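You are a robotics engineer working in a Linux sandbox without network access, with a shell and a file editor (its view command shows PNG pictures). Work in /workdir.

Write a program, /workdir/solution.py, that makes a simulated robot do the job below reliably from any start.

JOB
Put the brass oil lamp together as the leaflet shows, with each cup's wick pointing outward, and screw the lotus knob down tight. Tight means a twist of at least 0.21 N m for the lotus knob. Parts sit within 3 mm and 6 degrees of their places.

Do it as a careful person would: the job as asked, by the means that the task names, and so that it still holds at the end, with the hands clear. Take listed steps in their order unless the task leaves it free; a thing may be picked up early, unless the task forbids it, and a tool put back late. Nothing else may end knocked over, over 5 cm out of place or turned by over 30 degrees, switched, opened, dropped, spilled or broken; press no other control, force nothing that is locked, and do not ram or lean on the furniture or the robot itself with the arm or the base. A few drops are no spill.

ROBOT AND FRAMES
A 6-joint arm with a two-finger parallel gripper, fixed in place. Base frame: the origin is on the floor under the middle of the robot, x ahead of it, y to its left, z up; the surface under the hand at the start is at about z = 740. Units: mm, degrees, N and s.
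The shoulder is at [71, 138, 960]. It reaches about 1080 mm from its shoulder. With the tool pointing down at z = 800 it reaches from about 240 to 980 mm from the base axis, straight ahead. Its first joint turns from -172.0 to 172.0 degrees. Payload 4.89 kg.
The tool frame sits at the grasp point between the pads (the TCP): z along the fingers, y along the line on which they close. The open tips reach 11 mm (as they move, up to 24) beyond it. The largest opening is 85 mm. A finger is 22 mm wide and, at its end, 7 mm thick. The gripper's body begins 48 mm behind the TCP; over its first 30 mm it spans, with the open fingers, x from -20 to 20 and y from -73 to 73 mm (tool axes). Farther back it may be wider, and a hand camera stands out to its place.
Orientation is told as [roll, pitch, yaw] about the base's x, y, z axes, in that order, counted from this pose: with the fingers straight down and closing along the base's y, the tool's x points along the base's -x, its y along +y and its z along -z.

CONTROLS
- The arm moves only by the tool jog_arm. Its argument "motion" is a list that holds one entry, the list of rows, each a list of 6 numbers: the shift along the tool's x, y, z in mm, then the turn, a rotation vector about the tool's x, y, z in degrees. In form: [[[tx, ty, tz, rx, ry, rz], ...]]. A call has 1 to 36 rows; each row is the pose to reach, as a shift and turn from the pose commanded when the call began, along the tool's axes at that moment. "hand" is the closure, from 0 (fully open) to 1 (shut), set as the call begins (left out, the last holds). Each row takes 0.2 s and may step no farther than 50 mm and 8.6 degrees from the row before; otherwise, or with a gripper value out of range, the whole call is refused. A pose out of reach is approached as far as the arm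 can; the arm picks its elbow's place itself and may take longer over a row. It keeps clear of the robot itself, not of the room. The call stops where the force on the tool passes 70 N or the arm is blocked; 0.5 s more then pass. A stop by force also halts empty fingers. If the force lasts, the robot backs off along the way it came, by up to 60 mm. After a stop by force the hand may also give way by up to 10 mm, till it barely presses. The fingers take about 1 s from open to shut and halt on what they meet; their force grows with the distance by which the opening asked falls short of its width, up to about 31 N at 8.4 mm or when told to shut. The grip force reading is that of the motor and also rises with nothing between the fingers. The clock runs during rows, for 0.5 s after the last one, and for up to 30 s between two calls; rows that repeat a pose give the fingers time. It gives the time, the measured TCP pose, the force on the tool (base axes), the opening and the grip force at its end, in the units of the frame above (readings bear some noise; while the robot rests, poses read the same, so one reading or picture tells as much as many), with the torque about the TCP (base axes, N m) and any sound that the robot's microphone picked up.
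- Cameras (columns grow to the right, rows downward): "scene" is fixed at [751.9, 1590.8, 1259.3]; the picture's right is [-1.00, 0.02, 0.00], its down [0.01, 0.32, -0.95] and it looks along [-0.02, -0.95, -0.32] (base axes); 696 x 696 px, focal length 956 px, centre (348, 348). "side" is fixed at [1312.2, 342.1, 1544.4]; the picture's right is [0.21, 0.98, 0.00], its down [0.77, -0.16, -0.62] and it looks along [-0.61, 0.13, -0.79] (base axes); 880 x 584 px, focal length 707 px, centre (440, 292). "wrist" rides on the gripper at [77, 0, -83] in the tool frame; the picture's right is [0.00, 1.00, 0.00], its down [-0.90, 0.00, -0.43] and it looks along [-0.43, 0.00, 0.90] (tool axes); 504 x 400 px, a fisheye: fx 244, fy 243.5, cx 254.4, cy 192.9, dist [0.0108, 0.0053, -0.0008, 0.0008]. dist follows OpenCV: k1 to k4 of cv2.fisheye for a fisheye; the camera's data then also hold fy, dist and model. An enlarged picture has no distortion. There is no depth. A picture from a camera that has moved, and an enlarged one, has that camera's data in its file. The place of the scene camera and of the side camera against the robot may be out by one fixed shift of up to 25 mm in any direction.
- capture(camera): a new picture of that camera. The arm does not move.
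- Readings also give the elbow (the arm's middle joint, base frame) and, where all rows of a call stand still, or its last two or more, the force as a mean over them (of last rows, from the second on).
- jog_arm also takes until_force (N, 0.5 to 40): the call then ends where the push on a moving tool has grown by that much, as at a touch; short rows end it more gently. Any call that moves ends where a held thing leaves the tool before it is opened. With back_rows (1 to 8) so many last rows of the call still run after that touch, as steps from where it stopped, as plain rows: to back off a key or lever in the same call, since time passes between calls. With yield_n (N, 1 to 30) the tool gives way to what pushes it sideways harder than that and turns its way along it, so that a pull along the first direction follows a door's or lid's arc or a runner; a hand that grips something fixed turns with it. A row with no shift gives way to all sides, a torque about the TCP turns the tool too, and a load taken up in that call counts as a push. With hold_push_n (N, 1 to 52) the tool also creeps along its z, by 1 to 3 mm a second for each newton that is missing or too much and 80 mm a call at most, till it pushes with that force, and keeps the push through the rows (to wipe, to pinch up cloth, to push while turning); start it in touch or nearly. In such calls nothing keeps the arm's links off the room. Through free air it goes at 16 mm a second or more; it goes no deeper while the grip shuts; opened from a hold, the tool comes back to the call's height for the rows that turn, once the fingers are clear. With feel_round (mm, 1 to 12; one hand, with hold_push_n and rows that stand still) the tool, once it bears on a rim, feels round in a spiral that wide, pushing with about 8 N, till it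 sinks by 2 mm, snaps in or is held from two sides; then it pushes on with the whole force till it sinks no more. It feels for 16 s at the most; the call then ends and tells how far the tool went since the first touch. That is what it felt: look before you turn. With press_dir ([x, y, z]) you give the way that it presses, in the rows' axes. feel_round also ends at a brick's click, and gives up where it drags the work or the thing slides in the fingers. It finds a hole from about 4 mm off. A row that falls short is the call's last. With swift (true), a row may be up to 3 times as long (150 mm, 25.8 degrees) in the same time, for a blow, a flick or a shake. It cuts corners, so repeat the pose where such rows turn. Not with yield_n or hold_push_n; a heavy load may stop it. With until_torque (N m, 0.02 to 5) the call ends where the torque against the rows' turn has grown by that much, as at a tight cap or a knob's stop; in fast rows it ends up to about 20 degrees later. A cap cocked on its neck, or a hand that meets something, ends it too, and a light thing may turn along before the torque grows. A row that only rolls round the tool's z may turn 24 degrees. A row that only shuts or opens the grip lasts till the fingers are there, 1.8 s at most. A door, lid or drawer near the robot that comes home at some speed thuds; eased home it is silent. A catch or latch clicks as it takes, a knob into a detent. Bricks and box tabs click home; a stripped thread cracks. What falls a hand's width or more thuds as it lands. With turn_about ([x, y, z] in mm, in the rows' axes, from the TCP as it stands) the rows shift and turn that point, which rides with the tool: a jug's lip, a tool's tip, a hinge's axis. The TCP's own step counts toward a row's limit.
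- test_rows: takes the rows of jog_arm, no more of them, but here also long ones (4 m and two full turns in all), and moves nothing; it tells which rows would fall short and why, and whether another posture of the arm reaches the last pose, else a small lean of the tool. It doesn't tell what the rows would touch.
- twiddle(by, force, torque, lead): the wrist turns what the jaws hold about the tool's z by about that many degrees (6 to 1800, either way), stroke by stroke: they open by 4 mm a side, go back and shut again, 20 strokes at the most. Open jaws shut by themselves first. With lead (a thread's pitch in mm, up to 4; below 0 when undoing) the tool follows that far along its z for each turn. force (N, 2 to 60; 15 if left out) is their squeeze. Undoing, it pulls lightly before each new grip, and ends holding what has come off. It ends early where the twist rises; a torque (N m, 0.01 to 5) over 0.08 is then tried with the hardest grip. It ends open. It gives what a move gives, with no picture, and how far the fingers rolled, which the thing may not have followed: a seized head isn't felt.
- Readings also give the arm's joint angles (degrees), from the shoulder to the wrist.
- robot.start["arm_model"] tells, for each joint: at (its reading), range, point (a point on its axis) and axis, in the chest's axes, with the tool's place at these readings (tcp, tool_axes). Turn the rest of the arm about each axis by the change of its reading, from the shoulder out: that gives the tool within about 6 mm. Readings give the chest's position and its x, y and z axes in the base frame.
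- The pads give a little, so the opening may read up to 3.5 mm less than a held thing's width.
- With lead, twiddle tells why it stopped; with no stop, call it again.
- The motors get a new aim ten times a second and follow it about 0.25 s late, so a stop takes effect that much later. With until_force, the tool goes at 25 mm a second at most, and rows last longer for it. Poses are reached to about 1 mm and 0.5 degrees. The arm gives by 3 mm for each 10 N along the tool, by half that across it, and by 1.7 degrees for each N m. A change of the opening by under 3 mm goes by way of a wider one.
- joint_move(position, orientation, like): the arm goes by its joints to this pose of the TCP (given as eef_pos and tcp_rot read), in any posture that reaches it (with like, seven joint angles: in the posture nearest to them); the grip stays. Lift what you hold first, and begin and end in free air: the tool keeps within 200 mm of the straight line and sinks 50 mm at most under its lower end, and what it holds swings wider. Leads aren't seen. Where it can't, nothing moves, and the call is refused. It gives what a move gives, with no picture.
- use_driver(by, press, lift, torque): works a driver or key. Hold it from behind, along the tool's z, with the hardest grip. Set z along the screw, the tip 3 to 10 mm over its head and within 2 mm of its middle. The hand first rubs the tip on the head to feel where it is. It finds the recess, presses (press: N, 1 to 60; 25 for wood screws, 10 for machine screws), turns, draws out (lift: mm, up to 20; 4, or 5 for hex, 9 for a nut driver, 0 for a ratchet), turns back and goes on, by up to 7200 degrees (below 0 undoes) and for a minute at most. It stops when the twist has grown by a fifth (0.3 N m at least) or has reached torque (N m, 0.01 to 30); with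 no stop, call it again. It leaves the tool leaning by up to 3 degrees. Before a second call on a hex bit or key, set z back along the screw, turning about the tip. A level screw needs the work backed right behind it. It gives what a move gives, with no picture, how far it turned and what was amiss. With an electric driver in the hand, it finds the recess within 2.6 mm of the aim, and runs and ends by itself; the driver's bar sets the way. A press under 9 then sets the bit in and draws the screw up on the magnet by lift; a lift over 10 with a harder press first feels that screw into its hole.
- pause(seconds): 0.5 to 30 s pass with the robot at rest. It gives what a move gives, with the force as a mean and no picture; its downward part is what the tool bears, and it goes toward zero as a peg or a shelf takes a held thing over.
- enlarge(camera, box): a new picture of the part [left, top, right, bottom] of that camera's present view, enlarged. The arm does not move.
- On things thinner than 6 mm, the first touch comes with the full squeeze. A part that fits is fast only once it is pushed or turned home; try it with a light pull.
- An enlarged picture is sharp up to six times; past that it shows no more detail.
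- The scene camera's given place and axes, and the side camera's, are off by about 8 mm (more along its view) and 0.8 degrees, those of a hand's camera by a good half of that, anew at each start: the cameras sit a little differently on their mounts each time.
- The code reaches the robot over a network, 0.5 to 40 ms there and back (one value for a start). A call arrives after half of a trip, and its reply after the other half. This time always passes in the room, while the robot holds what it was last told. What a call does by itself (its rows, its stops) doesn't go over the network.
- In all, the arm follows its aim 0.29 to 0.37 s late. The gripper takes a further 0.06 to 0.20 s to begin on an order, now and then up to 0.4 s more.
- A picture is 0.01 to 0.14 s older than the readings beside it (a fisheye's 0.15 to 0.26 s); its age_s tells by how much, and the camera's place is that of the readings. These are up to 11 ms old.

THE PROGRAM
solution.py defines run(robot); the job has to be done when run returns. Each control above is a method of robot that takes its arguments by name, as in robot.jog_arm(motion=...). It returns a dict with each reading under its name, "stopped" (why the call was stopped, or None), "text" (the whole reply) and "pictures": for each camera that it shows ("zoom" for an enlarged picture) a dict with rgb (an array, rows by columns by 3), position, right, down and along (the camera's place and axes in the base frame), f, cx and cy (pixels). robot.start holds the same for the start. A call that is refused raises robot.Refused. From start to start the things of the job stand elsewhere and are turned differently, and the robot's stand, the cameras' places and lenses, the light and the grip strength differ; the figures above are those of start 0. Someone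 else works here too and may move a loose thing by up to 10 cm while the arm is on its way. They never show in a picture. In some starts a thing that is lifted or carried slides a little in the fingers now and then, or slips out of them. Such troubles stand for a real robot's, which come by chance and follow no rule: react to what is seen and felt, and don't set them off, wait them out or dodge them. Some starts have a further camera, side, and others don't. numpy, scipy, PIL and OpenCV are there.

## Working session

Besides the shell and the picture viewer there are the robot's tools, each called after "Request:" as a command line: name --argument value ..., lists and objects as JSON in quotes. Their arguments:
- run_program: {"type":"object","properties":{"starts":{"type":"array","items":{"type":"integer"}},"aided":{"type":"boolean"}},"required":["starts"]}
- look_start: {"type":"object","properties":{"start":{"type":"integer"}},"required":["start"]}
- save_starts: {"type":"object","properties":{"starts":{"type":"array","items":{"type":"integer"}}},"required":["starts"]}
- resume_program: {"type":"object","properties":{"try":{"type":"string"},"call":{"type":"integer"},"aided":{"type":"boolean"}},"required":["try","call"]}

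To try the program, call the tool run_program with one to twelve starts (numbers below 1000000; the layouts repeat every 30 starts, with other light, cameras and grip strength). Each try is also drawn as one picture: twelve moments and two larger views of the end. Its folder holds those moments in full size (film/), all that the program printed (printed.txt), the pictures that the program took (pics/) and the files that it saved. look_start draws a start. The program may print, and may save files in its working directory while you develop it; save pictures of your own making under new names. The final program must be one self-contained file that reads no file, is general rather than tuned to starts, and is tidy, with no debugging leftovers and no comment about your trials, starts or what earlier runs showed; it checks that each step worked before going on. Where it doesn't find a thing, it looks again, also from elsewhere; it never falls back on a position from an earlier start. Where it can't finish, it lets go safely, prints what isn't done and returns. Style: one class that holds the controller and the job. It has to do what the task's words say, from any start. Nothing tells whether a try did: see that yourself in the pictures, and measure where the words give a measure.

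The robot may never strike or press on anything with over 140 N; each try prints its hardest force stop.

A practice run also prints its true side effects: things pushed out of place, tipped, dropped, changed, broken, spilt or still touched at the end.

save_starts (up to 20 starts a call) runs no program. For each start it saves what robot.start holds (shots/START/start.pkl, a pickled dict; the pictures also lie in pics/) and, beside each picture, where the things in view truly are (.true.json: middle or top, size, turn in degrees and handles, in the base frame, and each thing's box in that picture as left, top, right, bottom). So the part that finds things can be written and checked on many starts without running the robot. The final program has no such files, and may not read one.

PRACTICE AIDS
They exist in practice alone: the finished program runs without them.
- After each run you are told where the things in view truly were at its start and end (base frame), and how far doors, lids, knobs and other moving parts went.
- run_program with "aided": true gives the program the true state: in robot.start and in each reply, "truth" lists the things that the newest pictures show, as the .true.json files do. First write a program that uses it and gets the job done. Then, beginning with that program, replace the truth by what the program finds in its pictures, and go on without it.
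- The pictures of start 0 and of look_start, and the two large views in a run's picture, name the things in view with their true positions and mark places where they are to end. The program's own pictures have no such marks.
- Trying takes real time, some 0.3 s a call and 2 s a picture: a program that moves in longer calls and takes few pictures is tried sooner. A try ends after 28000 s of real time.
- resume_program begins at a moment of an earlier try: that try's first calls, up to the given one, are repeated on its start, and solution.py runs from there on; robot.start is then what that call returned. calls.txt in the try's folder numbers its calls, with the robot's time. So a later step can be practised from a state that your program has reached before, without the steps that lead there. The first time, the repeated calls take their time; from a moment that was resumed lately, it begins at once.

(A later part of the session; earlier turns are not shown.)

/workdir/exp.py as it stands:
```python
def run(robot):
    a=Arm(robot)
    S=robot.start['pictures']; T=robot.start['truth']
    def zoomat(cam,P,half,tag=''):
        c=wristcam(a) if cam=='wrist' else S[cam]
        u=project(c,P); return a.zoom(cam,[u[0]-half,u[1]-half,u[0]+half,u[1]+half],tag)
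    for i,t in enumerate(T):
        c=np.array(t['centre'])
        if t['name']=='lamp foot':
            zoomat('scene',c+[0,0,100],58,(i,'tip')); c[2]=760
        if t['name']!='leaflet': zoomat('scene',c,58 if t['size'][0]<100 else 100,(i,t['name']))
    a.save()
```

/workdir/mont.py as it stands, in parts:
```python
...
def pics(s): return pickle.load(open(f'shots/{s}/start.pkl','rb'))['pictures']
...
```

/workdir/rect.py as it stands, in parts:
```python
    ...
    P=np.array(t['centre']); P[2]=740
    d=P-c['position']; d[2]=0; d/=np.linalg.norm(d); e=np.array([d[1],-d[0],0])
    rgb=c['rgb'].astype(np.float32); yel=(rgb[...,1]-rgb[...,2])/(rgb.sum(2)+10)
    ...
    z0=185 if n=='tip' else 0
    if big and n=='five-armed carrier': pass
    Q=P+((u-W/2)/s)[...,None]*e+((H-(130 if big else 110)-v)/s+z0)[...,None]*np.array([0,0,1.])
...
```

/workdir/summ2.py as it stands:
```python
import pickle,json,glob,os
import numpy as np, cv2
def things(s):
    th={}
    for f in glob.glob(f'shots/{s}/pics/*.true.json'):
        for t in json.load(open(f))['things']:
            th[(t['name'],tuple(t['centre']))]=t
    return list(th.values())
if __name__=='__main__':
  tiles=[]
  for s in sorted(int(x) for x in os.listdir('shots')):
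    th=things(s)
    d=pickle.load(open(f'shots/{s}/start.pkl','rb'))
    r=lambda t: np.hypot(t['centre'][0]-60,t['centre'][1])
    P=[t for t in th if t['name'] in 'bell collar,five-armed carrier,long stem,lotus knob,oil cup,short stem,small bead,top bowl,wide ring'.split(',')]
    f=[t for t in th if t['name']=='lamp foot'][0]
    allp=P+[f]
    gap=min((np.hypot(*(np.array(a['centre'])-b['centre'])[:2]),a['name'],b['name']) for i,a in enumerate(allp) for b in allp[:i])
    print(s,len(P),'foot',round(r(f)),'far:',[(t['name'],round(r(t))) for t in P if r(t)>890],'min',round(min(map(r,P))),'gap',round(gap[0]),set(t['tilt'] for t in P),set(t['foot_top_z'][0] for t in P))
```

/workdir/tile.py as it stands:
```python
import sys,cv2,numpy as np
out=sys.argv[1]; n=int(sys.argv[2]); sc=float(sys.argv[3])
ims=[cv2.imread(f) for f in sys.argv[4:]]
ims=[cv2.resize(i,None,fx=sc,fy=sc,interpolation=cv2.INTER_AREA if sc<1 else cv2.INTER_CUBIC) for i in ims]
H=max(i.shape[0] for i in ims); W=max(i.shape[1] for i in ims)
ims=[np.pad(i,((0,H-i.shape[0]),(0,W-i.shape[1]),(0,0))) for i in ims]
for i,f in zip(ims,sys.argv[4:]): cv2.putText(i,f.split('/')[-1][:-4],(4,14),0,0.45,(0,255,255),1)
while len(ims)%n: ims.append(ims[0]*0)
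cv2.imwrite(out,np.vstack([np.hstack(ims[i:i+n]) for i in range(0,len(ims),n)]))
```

View /workdir/v/a.png

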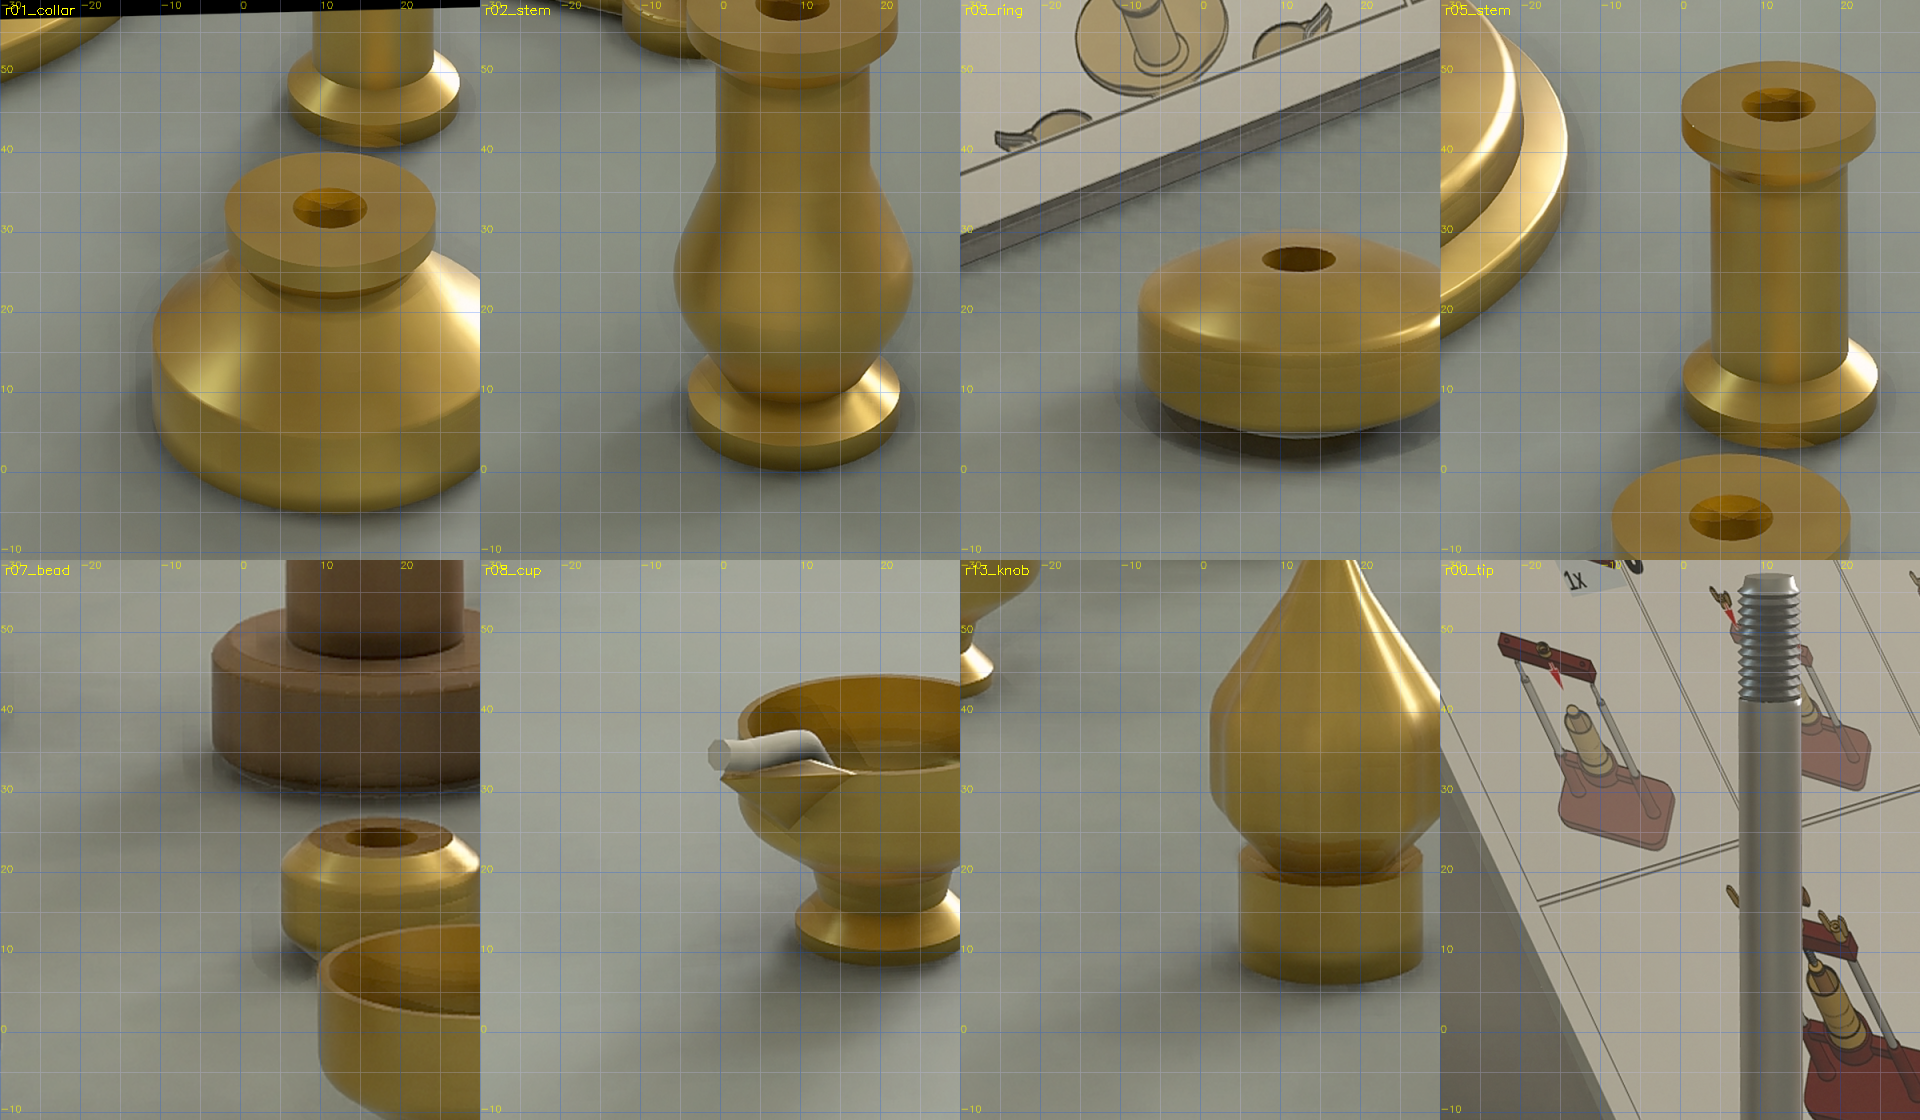

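View /workdir/v/b.png

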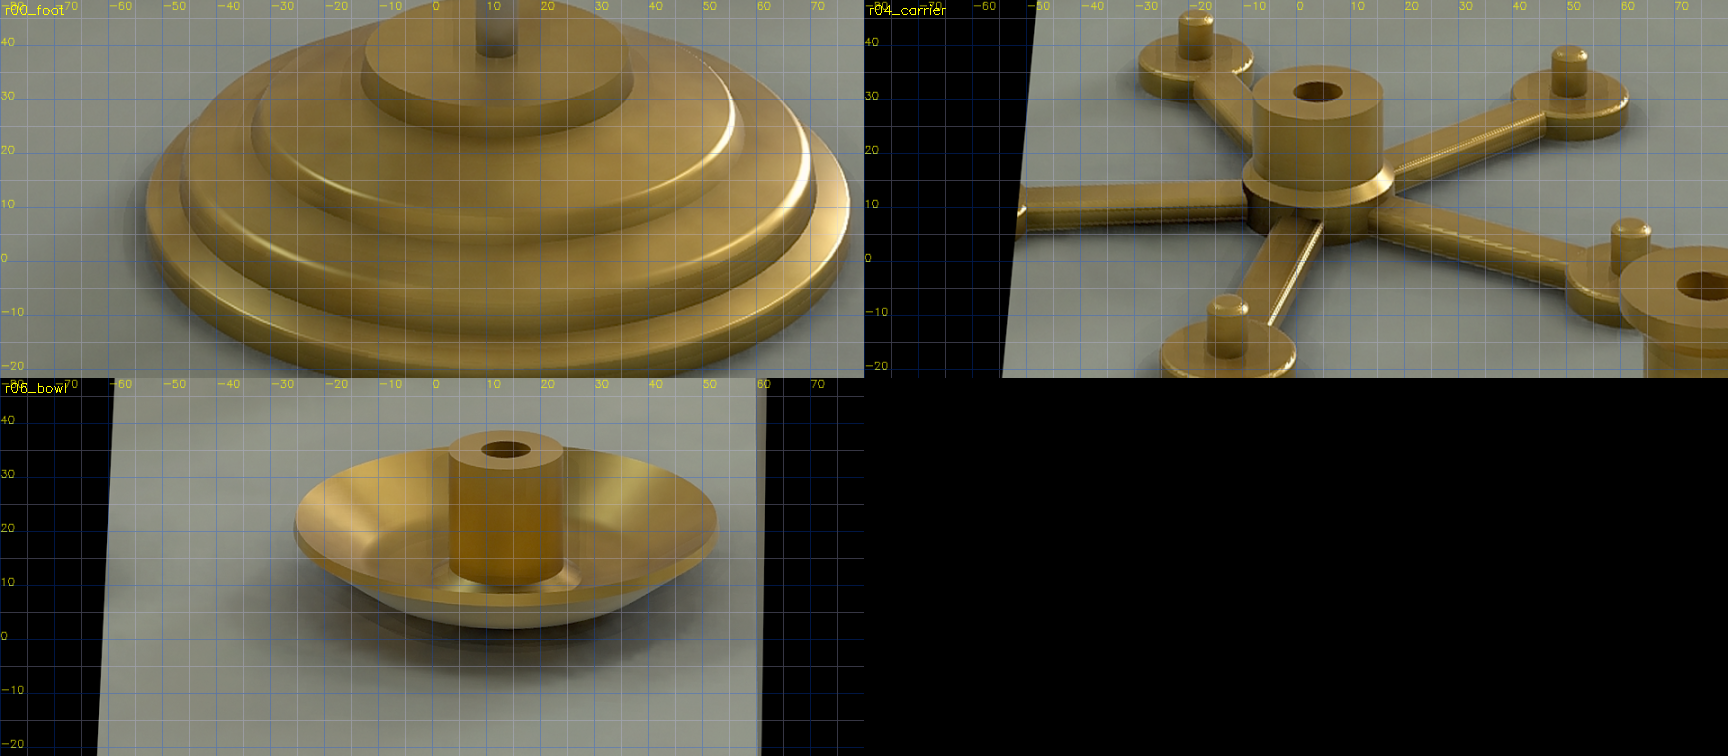

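```bash
cd /workdir
cat > vis.py <<'E'
import numpy as np, cv2
from types import SimpleNamespace as Record
from scipy.spatial.transform import Rotation

def turn(vector):
    return Rotation.from_rotvec(vector, degrees=True).as_matrix()

def lathe(profile, sides=48, at=(0, 0)):
    """Convex pieces of a turned body, given as (radius, height) corners from the bottom up."""
    angle = np.arange(sides) * 2 * np.pi / sides
    rings = [np.c_[at[0] + r * np.cos(angle), at[1] + r * np.sin(angle), np.full(sides, float(z))] for r, z in profile]
    step = np.diff(np.array(profile, float), axis=0)
    hollow = step[:-1, 0] * step[1:, 1] - step[:-1, 1] * step[1:, 0] < -1e-6
    cuts = [0, *(np.flatnonzero(hollow) + 1), len(profile) - 1]
    return [np.vstack(rings[a:b + 1]) for a, b in zip(cuts, cuts[1:])]

def block(x, y, z):
    return np.array([(a, b, c) for a in x for b in y for c in z], float)

PROFILES={
 'lamp foot':[(64,0),(64,4),(58,6),(58,11),(45,15),(45,19),(25,25),(24,30)],
 'bell collar':[(21,0),(22,1),(22,9),(11.5,17),(10,19),(13,20.5),(13,24)],
 'long stem':[(13,0),(13,3),(9,6),(13.5,13),(15,18),(14.5,21),(9.5,33),(9.5,44),(13,46.5),(13,50)],
 'wide ring':[(12,0),(20,4),(20,14),(11,18)],
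 'short stem':[(12,0),(12,3),(8.5,6),(8.5,30),(12,32.5),(12,36)],
 'top bowl':[(14,0),(26,3.5),(39,11),(39,13),(10.5,13),(10.5,26)],
 'small bead':[(9,0),(12.5,3.5),(12.5,10.5),(9,14)],
 'oil cup':[(10.5,0),(10.5,2),(7,5),(8.5,9),(18,16),(18,25)],
 'lotus knob':[(11.5,0),(11.5,12),(8,13),(14,21),(14,31),(5,45),(.7,53)],
 'five-armed carrier':[(14,0),(14,6),(12,8),(12,22)],
}
def carrier(reach=66,disc=11,dh=4,w=4,ah=5,peg=3,ph=12):
    arm=[block((10,reach),(-w,w),(0,ah))]+lathe([(disc,0),(disc,dh)],24,(reach,0))+lathe([(peg,dh),(peg,ph)],12,(reach,0))
    return [p@turn([0,0,72*k]).T for k in range(5) for p in arm]
def spout(tip=29,w=8,z=25,low=17):
    return [np.array([(16,-w,z),(16,w,z),(tip,0,z+.5),(17,0,low)],float)]
def make(name,prof=None,extra=()):
    s=lathe(prof if prof is not None else PROFILES[name])
    if name=='five-armed carrier': s+=carrier(*extra)
    if name=='oil cup': s+=spout(*extra)
    return s
SHAPES={n:make(n) for n in PROFILES}

def view_of(pic):
    rgb=pic['rgb'].astype(np.float32)
    yellow=rgb[...,1]-rgb[...,2]
    share=yellow/(rgb.sum(2)+12)
    axes=Rotation.from_matrix(np.array([pic['right'],pic['down'],pic['along']],float)).as_matrix()
    return Record(rgb=pic['rgb'],yellow=yellow,brass=np.clip((share-.09)/.08,0,1),eye=np.array(pic['position'],float),axes=axes,
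                  f=np.array([pic['f'],pic.get('fy',pic['f'])]),centre=np.array([pic['cx'],pic['cy']]),dist=pic.get('dist'))

def project(view, points):
    p=(points-view.eye)@view.axes.T
    if view.dist is None:
        return view.centre+view.f*p[...,:2]/np.maximum(p[...,2:],1e-3)
    off=np.hypot(p[...,:1],p[...,1:2])+1e-9
    a=np.arctan2(off,p[...,2:])
    return view.centre+view.f*p[...,:2]/off*a*np.polyval([*view.dist[::-1],1],a*a)

def sample(image, uv, outside=np.nan):
    uv=(np.asarray(uv)-.5).astype(np.float32)
    flat=uv.reshape(1,-1,2) if uv.ndim==2 else uv
    return cv2.remap(image,flat,None,cv2.INTER_LINEAR,borderValue=outside).reshape(uv.shape[:-1])

def outline(view, shape, R, t, count=160):
    hulls=[]
    for piece in shape:
        uv=project(view,piece@R.T+t)
        order=cv2.convexHull(uv.astype(np.float32),returnPoints=False)[:,0]
        order=np.r_[order,order[0]]
        hulls.append((piece[order],uv[order]))
    every=np.vstack([uv for _,uv in hulls]); low=every.min(0); span=np.ptp(every,axis=0).max()
    scale=240/span
    mask=np.zeros((256,256),np.uint8)
    pts,px,normals=[],[],[]
    for corners,uv in hulls:
        cv2.fillConvexPoly(mask,np.round(((uv-low)*scale+8)*16).astype(np.int32),1,shift=4)
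        edge=np.diff(uv,axis=0); length=np.hypot(*edge.T)+1e-9; arc=np.r_[0,np.cumsum(length)]
        s=np.arange(0,arc[-1],3.2*span/count); i=np.searchsorted(arc,s,'right')-1; k=((s-arc[i])/length[i])[:,None]
        pts.append(corners[i]+k*(corners[i+1]-corners[i])); px.append(uv[i]+k*edge[i])
        normals.append(edge[i,::-1]*[1,-1]/length[i,None])
    pts,px,normals=map(np.vstack,(pts,px,normals))
    probe=np.round((px-low)*scale+8+2*normals).astype(int)
    free=mask[probe[:,1],probe[:,0]]==0
    return pts[free],normals[free]

def edges(view, uv, normals, reach):
    """offset along normals to the brass edge; nan where none"""
    s=np.arange(-reach-4,reach+4.01,.5)
    line=uv[:,None]+s[:,None]*normals[:,None]
    brass=sample(view.brass,line); yellow=sample(view.yellow,line)
    c=np.cumsum(np.nan_to_num(brass,nan=0),1); bad=np.cumsum(np.isnan(brass),1)
    m=np.arange(8,len(s)-8)
    drop=((c[:,m-1]-c[:,m-7])-(c[:,m+6]-c[:,m]))/6*(bad[:,m+8]==bad[:,m-8])
    best=np.argmax(drop-.25*np.abs(s[m])/reach,1); rows=np.arange(len(uv))
    near=m[best][:,None]+np.arange(-5,6)
    fall=np.maximum(-np.diff(np.nan_to_num(yellow[rows[:,None],near]),axis=1),0)**2+1e-9
    offset=(fall*(s[near[:,1:]]-.25)).sum(1)/fall.sum(1)
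    return np.where(drop[rows,best]>.45,offset,np.nan)
E
cat > cal.py <<'E'
import json,glob,sys,re
from vis import *
from scipy.optimize import least_squares
def load(f):
    p=json.load(open(f[:-4]+'.json')); p['rgb']=cv2.imread(f)[:,:,::-1].copy(); return p
def draw(v,uv,off=None,n=None,sc=1):
    im=cv2.resize(v.rgb[:,:,::-1],None,fx=sc,fy=sc,interpolation=cv2.INTER_CUBIC)
    for i,u in enumerate(uv): cv2.circle(im,tuple(np.round((u*sc-.5)*4).astype(int)),3,(0,0,255) if off is not None and np.isnan(off[i]) else (255,255,0),-1,shift=2)
    return im
if __name__=='__main__':
    fs=sorted(glob.glob('runs/005_start0/pics/*_zoom.png'))
    names=['lamp foot','bell collar','wide ring']; P0=np.array([[662,423,740],[788,383,740],[661,263,740.]])
    V=[view_of(load(f)) for f in fs]; N=[i%3 for i in range(len(V))]
    base=[(v.eye.copy(),v.axes.copy(),v.f.copy()) for v in V]
    def setc(x):
        for v,(e,a,f) in zip(V,base): v.eye=e+a.T@x[:3]; v.axes=turn(x[3:6])@a
        return np.c_[P0[:,:2]+x[6:12].reshape(3,2),np.full(3,740+x[12])]
    x=np.zeros(13)
    for reach in (25,15,8,4,3):
        P=setc(x); obs=[]
        for v,k in zip(V,N):
            X,n=outline(v,SHAPES[names[k]],np.eye(3),P[k]); uv=project(v,X+P[k]); o=edges(v,uv,n,reach); ok=~np.isnan(o)
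            obs.append((X[ok],n[ok],uv[ok]+o[ok,None]*n[ok]))
        def res(x):
            P=setc(x); return np.concatenate([((project(v,X+P[k])-u)*n).sum(1) for v,k,(X,n,u) in zip(V,N,obs)])
        s=least_squares(res,x,loss='cauchy',f_scale=reach/4); x=s.x
        print(reach,np.round(x,2),np.median(abs(s.fun)),len(s.fun))
    P=setc(x); ims=[]
    for i,(v,k,(X,n,u)) in enumerate(zip(V,N,obs)):
        if len(X)<40: print(i,'few'); continue
        r=least_squares(lambda d:((project(v,X+P[k]+[d[0],d[1],0])-u)*n).sum(1)+d[2],np.zeros(3),loss='cauchy')
        print(i,names[k],len(X),np.round(r.x,2),round(np.median(abs(r.fun)),2),end=' | ' if k<2 else '\n')
        if i in (0,1,2,3,4,5,6,7): cv2.imwrite(f'v/c{i}.png',draw(v,project(v,X+P[k])))
E
time python3 cal.py; python3 tile.py v/a.png 4 0.8 v/c[0-7].png
```

```text
25 [ 2.96 -0.8  -3.39  0.08  0.33  0.03  1.06  0.24  2.57 -0.04  1.41 -0.15
 -0.38] 0.8667714759504757 4876
15 [ 2.95 -0.84 -3.12  0.09  0.33  0.02  1.06  0.26  2.41 -0.02  1.38  0.05
 -0.2 ] 0.7518030350066482 4871
8 [ 3.09 -0.64 -3.01  0.06  0.36  0.02  1.06  0.27  2.28 -0.02  1.34  0.21
 -0.03] 0.6785598548817315 4863
4 [ 3.37 -0.33 -2.95  0.03  0.4   0.    1.06  0.28  2.14 -0.07  1.22  0.39
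  0.23] 0.5994616287623185 4853
3 [ 3.51 -0.22 -2.95  0.01  0.42 -0.    1.06  0.28  2.1  -0.1   1.16  0.44
  0.33] 0.5821424381423878 4847
0 lamp foot 151 [ 0.25 -0.1   0.32] 0.24 | 1 bell collar 157 [-0.03 -0.    0.15] 0.34 | 2 wide ring 151 [ 0.24 -0.18 -1.2 ] 0.16
3 lamp foot 152 [0.06 0.02 0.48] 0.23 | 4 bell collar 165 [ 0.04 -0.06  0.11] 0.24 | 5 wide ring 150 [ 0.2  -0.5  -1.67] 0.46
6 lamp foot 145 [-0.25  0.21  0.31] 0.17 | 7 bell collar 146 [ 0.27  0.18 -1.12] 0.44 | 8 wide ring 147 [-0.38 -0.3  -1.94] 0.49
9 lamp foot 152 [-0.07  0.14  0.06] 0.23 | 10 bell collar 143 [ 0.09 -0.01 -0.3 ] 0.19 | 11 wide ring 151 [ 0.31  0.39 -1.6 ] 0.18
12 lamp foot 152 [0.01 0.05 0.3 ] 0.16 | 13 bell collar 150 [ 0.06  0.   -0.22] 0.18 | 14 wide ring 139 [ 0.12 -0.26 -0.87] 0.37
15 lamp foot 151 [ 0.15 -0.15  0.33] 0.14 | 16 bell collar 156 [-0.05  0.32  0.01] 0.37 | 17 wide ring 153 [ 0.12 -0.01 -1.47] 0.11
18 lamp foot 151 [-0.08 -0.18  0.23] 0.29 | 19 bell collar 153 [ 0.04  0.17 -0.13] 0.14 | 20 wide ring 152 [ 0.13  0.27 -1.58] 0.13
21 lamp foot 157 [ 0.21 -0.25  0.63] 0.13 | 22 bell collar 155 [ 0.15 -0.08 -0.23] 0.17 | 23 wide ring 154 [ 0.37 -0.29 -1.29] 0.22
24 lamp foot 158 [-0.67 -0.22  0.56] 0.14 | 25 bell collar 155 [-0.25 -0.08 -0.26] 0.2 | 26 wide ring 153 [-0.09 -0.39 -1.09] 0.26
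27 lamp foot 151 [0.14 0.12 0.28] 0.3 | 28 bell collar 153 [-0.23 -0.04  0.3 ] 0.35 | 29 wide ring 154 [-0.12 -0.18 -1.23] 0.14
30 lamp foot 144 [-0.04  0.09  0.13] 0.24 | 31 bell collar 146 [-0.07 -0.35 -0.17] 0.22 | 
real	0m6.014s
user	0m7.244s
sys	0m0.477s
```

View /workdir/v/a.png

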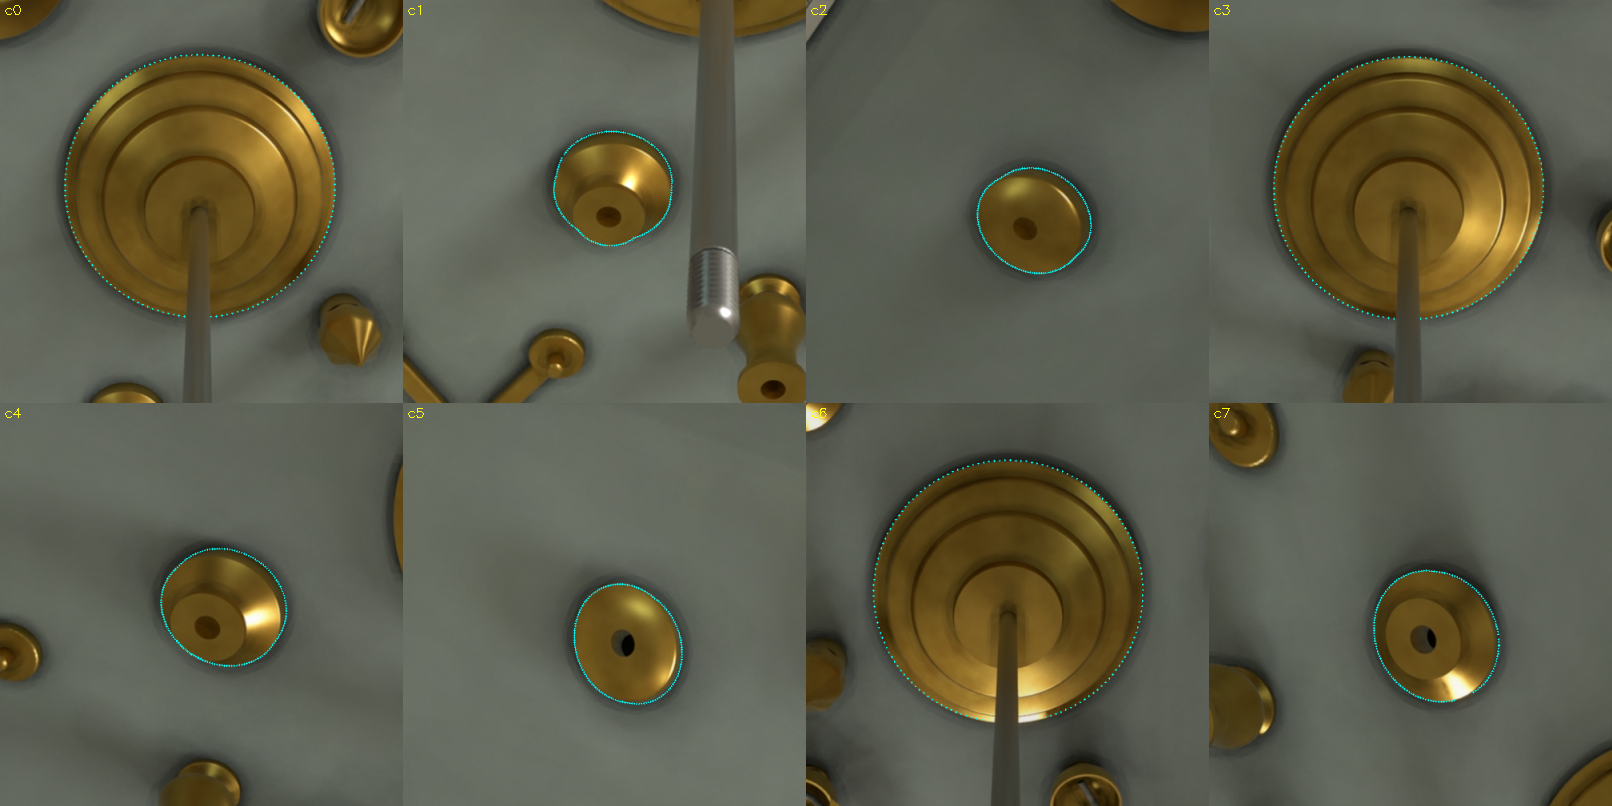

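```bash
cd /workdir
cat > kin.py <<'E'
import numpy as np
from scipy.spatial.transform import Rotation
from scipy.spatial import cKDTree
DOWN=np.diag([-1.,1,-1])
def tool_axes(yaw,tilt):
    yaw,tilt=np.broadcast_arrays(yaw,tilt)
    return Rotation.from_euler('ZY',np.stack([yaw,-tilt],-1),degrees=True).as_matrix()@DOWN
def posture(P,R):
    base=np.array([60,0,960.]); z=R[:,:,2]
    w3=P-242*z-base
    q1=np.arctan2(w3[:,1],w3[:,0])-np.arcsin(np.clip(134/np.hypot(w3[:,0],w3[:,1]),-1,1))
    out=np.c_[np.cos(q1),np.sin(q1),0*q1]; side=np.c_[-np.sin(q1),np.cos(q1),0*q1]
    u=np.cross(z,side); u/=np.linalg.norm(u,axis=1,keepdims=True)
    w2=w3-100*u; r=(w2*out).sum(1); h=w2[:,2]
    c=(r*r+h*h-425**2-392**2)/(2*425*392); q3=np.arccos(np.clip(c,-1,1))
    q2=np.arctan2(r,h)-np.arctan2(392*np.sin(q3),425+392*np.cos(q3))
    elbow=425*(np.sin(q2)[:,None]*out+np.cos(q2)[:,None]*[0,0,1])
    x=R[:,:,0]; q6=np.arctan2((np.cross(-u,x)*z).sum(1),(-u*x).sum(1))
    caps=[(138*side,elbow*400/425+138*side,50,10),(elbow+27*side,elbow+147*side,55,4),(elbow+7*side,w2-127*side,38,12),(w2-147*side,w2,40,5),(w2-10*u,w3+10*u,40,4),(w3-20*z,w3+100*z,40,5)]
    pts=np.concatenate([a[:,None]+np.linspace(0,1,n)[:,None]*(b-a)[:,None] for a,b,_,n in caps],1)+base
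    rad=np.concatenate([[r]*n for _,_,r,n in caps])
    return np.degrees(np.c_[q1,q2,q3,q6]),c<1,pts,rad
E
cat > feas.py <<'E'
from kin import *
from summ2 import things
import os
def leaf(t):
    c=np.array(t['centre']); a=np.radians(t['yaw']); e=np.array([np.cos(a),np.sin(a),0]); n=np.array([np.sin(a),-np.cos(a),0])
    u,v=np.meshgrid(np.linspace(-210,210,85),np.linspace(0,1,60))
    return (np.array([c[0],c[1],740])+u.reshape(-1,1)*e+(96.5-135*v.reshape(-1,1))*n+265*v.reshape(-1,1)*[0,0,1])
G={'bell collar':8,'long stem':47,'wide ring':9,'five-armed carrier':19,'short stem':33,'top bowl':23,'small bead':8,'oil cup':20,'lotus knob':27}
for s in sorted(int(x) for x in os.listdir('shots')):
    th=things(s); f=[t for t in th if t['name']=='lamp foot'][0]
    L=[t for t in th if t['name']=='leaflet' and np.linalg.norm(np.array(t['centre'])-f['centre'])<500]
    if not L: print(s,'no leaflet truth'); continue
    tree=cKDTree(leaf(L[0])); out=[]
    for t in th:
        if t['name'] not in G: continue
        yaw,tilt=[a.ravel() for a in np.meshgrid(np.arange(0,360,5.),np.arange(36,61,4.) if t['name'] in('bell collar','long stem','wide ring') else np.arange(0,61,4.))]
        R=tool_axes(yaw,tilt); P=np.array([*t['centre'][:2],740+G[t['name']]])-17*R[:,:,2]
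        q,ok,pts,rad=posture(P,R); ok&=q[:,2]>8
        gap=np.where(ok,(tree.query(pts)[0]-rad).min(1),-999); i=gap.argmax()
        if gap[i]<25: out.append((t['name'],round(np.hypot(t['centre'][0]-60,t['centre'][1])),round(gap[i]),tilt[i],np.round(q[i,1:3]).tolist()))
    print(s,out)
E
python3 feas.py | sed 's/np.float64//g'
```

```text
0 [('short stem', 1029, -7, (44.0), [76.0, 39.0])]
1 no leaflet truth
2 no leaflet truth
3 []
4 no leaflet truth
5 [('bell collar', 999, 8, (40.0), [73.0, 47.0])]
6 no leaflet truth
7 []
8 no leaflet truth
9 []
10 []
11 [('wide ring', 966, 7, (36.0), [68.0, 55.0])]
12 []
13 no leaflet truth
14 no leaflet truth
15 no leaflet truth
16 no leaflet truth
17 []
19 []
20 [('short stem', 956, 21, (36.0), [65.0, 59.0])]
21 no leaflet truth
22 no leaflet truth
23 []
24 no leaflet truth
25 [('long stem', 971, 22, (40.0), [66.0, 57.0])]
26 [('bell collar', 954, 15, (36.0), [67.0, 58.0])]
27 no leaflet truth
28 [('wide ring', 951, 10, (36.0), [67.0, 59.0])]
29 [('bell collar', 988, 19, (40.0), [72.0, 51.0])]
48 []
```

```bash
cd /workdir; cat >> vis.py <<'E'

def circle(radius, height, count=16):
    angle = np.arange(count) * 2 * np.pi / count
    return np.c_[radius * np.cos(angle), radius * np.sin(angle), np.full(count, float(height))]

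def foot_scores(view, places):
    inner=np.vstack([circle(56,8),circle(36,22,8)]); outer=np.vstack([circle(78,8),circle(25,62,8)])
    def cover(points):
        where=places[:,None]+points
        ahead=((where-view.eye)@view.axes[2]>50)
        return np.where(ahead,sample(view.brass,project(view,where)),np.nan)
    return np.nan_to_num(cover(inner)).mean(1)-np.nan_to_num(cover(outer),nan=.5).mean(1)
E
cat > t1.py <<'E'
from vis import *
from summ2 import things
import os,pickle
g=np.mgrid[-1050:1051:10,-1050:1051:10].reshape(2,-1).T; g=g[(np.hypot(*g.T)<1050)&(np.hypot(*g.T)>300)]; g=np.c_[g,np.full(len(g),740.)]
for s in sorted(int(x) for x in os.listdir('shots')):
    f=np.array([t for t in things(s) if t['name']=='lamp foot'][0]['centre'])
    d=pickle.load(open(f'shots/{s}/start.pkl','rb')); o=[]
    for c in ('scene','side'):
        sc=foot_scores(view_of(d['pictures'][c]),g); i=sc.argmax(); far=np.hypot(*(g-f)[:,:2].T)>110
        o+=[c,int(np.hypot(*(g[i]-f)[:2])),'%.2f/%.2f'%(sc[i],sc[far].max())]
    print(s,*o,end=' | ' if s%2==0 else '\n')
E
python3 t1.py
```

```text
0 scene 7 0.76/0.48 side 12 0.79/0.50 | 1 scene 42 0.82/0.50 side 19 0.89/0.48
2 scene 20 0.89/0.48 side 6 0.89/0.40 | 3 scene 44 0.87/0.43 side 21 0.84/0.38
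4 scene 15 0.84/0.45 side 7 0.71/0.31 | 5 scene 5 0.92/0.47 side 23 0.79/0.29
6 scene 92 0.83/0.63 side 22 0.73/0.43 | 7 scene 56 0.86/0.44 side 13 0.81/0.31
8 scene 25 0.91/0.40 side 18 0.77/0.48 | 9 scene 55 0.78/0.38 side 11 0.74/0.44
10 scene 18 0.97/0.41 side 12 0.75/0.43 | 11 scene 26 0.89/0.41 side 31 0.78/0.44
12 scene 13 0.98/0.41 side 29 0.66/0.44 | 13 scene 17 0.71/0.48 side 39 0.84/0.36
14 scene 84 0.86/0.50 side 10 0.92/0.43 | 15 scene 46 0.96/0.40 side 12 0.72/0.47
16 scene 32 0.93/0.46 side 10 0.81/0.35 | 17 scene 25 0.83/0.41 side 19 0.78/0.34
19 scene 7 0.76/0.52 side 13 0.75/0.44
20 scene 48 0.91/0.49 side 14 0.74/0.51 | 21 scene 33 0.70/0.48 side 16 0.87/0.37
22 scene 56 0.90/0.48 side 56 0.86/0.49 | 23 scene 59 0.86/0.56 side 10 0.72/0.37
24 scene 31 0.80/0.45 side 43 0.88/0.38 | 25 scene 49 0.97/0.48 side 22 0.74/0.29
26 scene 39 0.76/0.47 side 28 0.80/0.31 | 27 scene 49 0.95/0.45 side 15 0.73/0.43
28 scene 9 0.80/0.44 side 9 0.67/0.43 | 29 scene 21 0.89/0.54 side 21 0.88/0.47
48 scene 28 0.94/0.44 side 39 0.86/0.46 | 
```

```bash
cd /workdir
cat > ctl.py <<'E'
BASE=np.array([60,0,960.])
def rotvec(R): return Rotation.from_matrix(R).as_rotvec(degrees=True)
def wrap(a): return (np.asarray(a)+180)%360-180
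def bearing(p): return np.degrees(np.arctan2(p[...,1],p[...,0]))
def heading(yaw): return np.array([np.cos(np.radians(yaw)),np.sin(np.radians(yaw)),0])
def leg(a,b,mm=30,deg=6):
    (p0,R0),(p1,R1)=a,b
    q=posture(np.array([p0,p1]),np.array([R0,R1]))[0]
    swing=wrap(q[1,0]-q[0,0])-(q[1,3]-q[0,3])
    spin=bearing(R1[:,1])-bearing(R0[:,1]); spin+=360*np.round((swing-spin)/360)
    lean=rotvec(turn([0,0,-spin])@R1@R0.T)
    polar=np.array([[np.hypot(*(p-BASE)[:2]),bearing(p-BASE),p[2]] for p in (p0,p1)]); d=polar[1]-polar[0]; d[1]=wrap(d[1])
    length=np.linalg.norm(d*[1,np.radians(polar[:,0].max()),1])
    n=int(max(1,np.ceil(length/mm),np.ceil(np.hypot(spin,np.linalg.norm(lean))/deg)))
    s=np.arange(1,n+1)[:,None]/n; r,az,z=(polar[0]+s*d).T
    return np.c_[BASE[0]+r*np.cos(np.radians(az)),r*np.sin(np.radians(az)),z], turn(s*[0,0,spin])@turn(s*lean)@R0
class Ctl:
    def __init__(s,robot):
        s.robot=robot; s.state=robot.start; s.pics=[]; s.table=740.
    def pose(s):
        return np.array(s.state['eef_pos'],float), Rotation.from_euler('xyz',s.state['tcp_rot'],degrees=True).as_matrix()@DOWN
    def follow(s,P,R,rest=0,**kw):
        P=np.r_[P,[P[-1]]*rest] if rest else P; R=np.r_[R,[R[-1]]*rest] if rest else R
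        i=0
        while i<len(P):
            p,A=s.pose(); n=min(36,len(P)-i)
            w=rotvec(A.T@R[i:i+n]); big=np.flatnonzero(np.linalg.norm(w,axis=1)>165)
            if len(big): n=big[0]
            s.state=s.robot.jog_arm(motion=[np.c_[(P[i:i+n]-p)@A,w[:n]].tolist()],**kw); i+=n
            if s.state['stopped']: print('stopped',s.state['stopped']); return False
        return True
    def go(s,p,R,rest=2): return s.follow(*leg(s.pose(),(p,R)),rest=rest)
    def shot(s,tag,box=None):
        r=s.robot.capture(camera='wrist') if box is None else s.robot.enlarge(camera='wrist',box=box)
        pic=r['pictures']['wrist' if box is None else 'zoom']
        s.pics.append(dict(tag=tag,pic=pic,read={k:v for k,v in s.state.items() if k not in('pictures','truth')},truth=r.get('truth')))
        return view_of(pic)
    def zoom(s,v,P,half,tag):
        u=np.clip(project(v,np.array(P,float)),half,[504-half,400-half]).round().astype(int).tolist()
        return s.shot(tag,[u[0]-half,u[1]-half,u[0]+half,u[1]+half])
E
cat > exp.py <<'E'
import pickle
def run(robot):
    c=Ctl(robot)
    g=np.mgrid[-1050:1051:10,-1050:1051:10].reshape(2,-1).T; g=g[(np.hypot(*g.T)<1050)&(np.hypot(*g.T)>300)]; g=np.c_[g,np.full(len(g),740.)]
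    F=g[foot_scores(view_of(robot.start['pictures']['scene']),g).argmax()]
    p,R=c.pose(); c.go(np.r_[p[:2],max(p[2],1090)],R,0)
    for k,rel in enumerate((150,90,30,-30,-90,-150)):
        a=bearing(F-BASE); S=BASE+heading(a)*min(np.hypot(*(F-BASE)[:2]),740); S[2]=1090
        yaw=a+rel; R=tool_axes(yaw,8)
        T=S-30*heading(yaw)
        while not (posture(T[None],R[None])[0][0,2]>25): T=T-10*heading(a)
        c.go(T,R); v=c.shot('a')
        if k==0:
            near=g[np.hypot(*(g-F)[:,:2].T)<200]; F=near[foot_scores(v,near).argmax()]
        c.zoom(v,F,62,'foot')
        c.go(T+heading(yaw-90)*45+[0,0,-15],R); c.shot('b')
    pickle.dump(dict(pics=c.pics,start=robot.start,F=F),open('data.pkl','wb'))
E
cat vis.py kin.py ctl.py exp.py > solution.py
```

```text
(no output)
```

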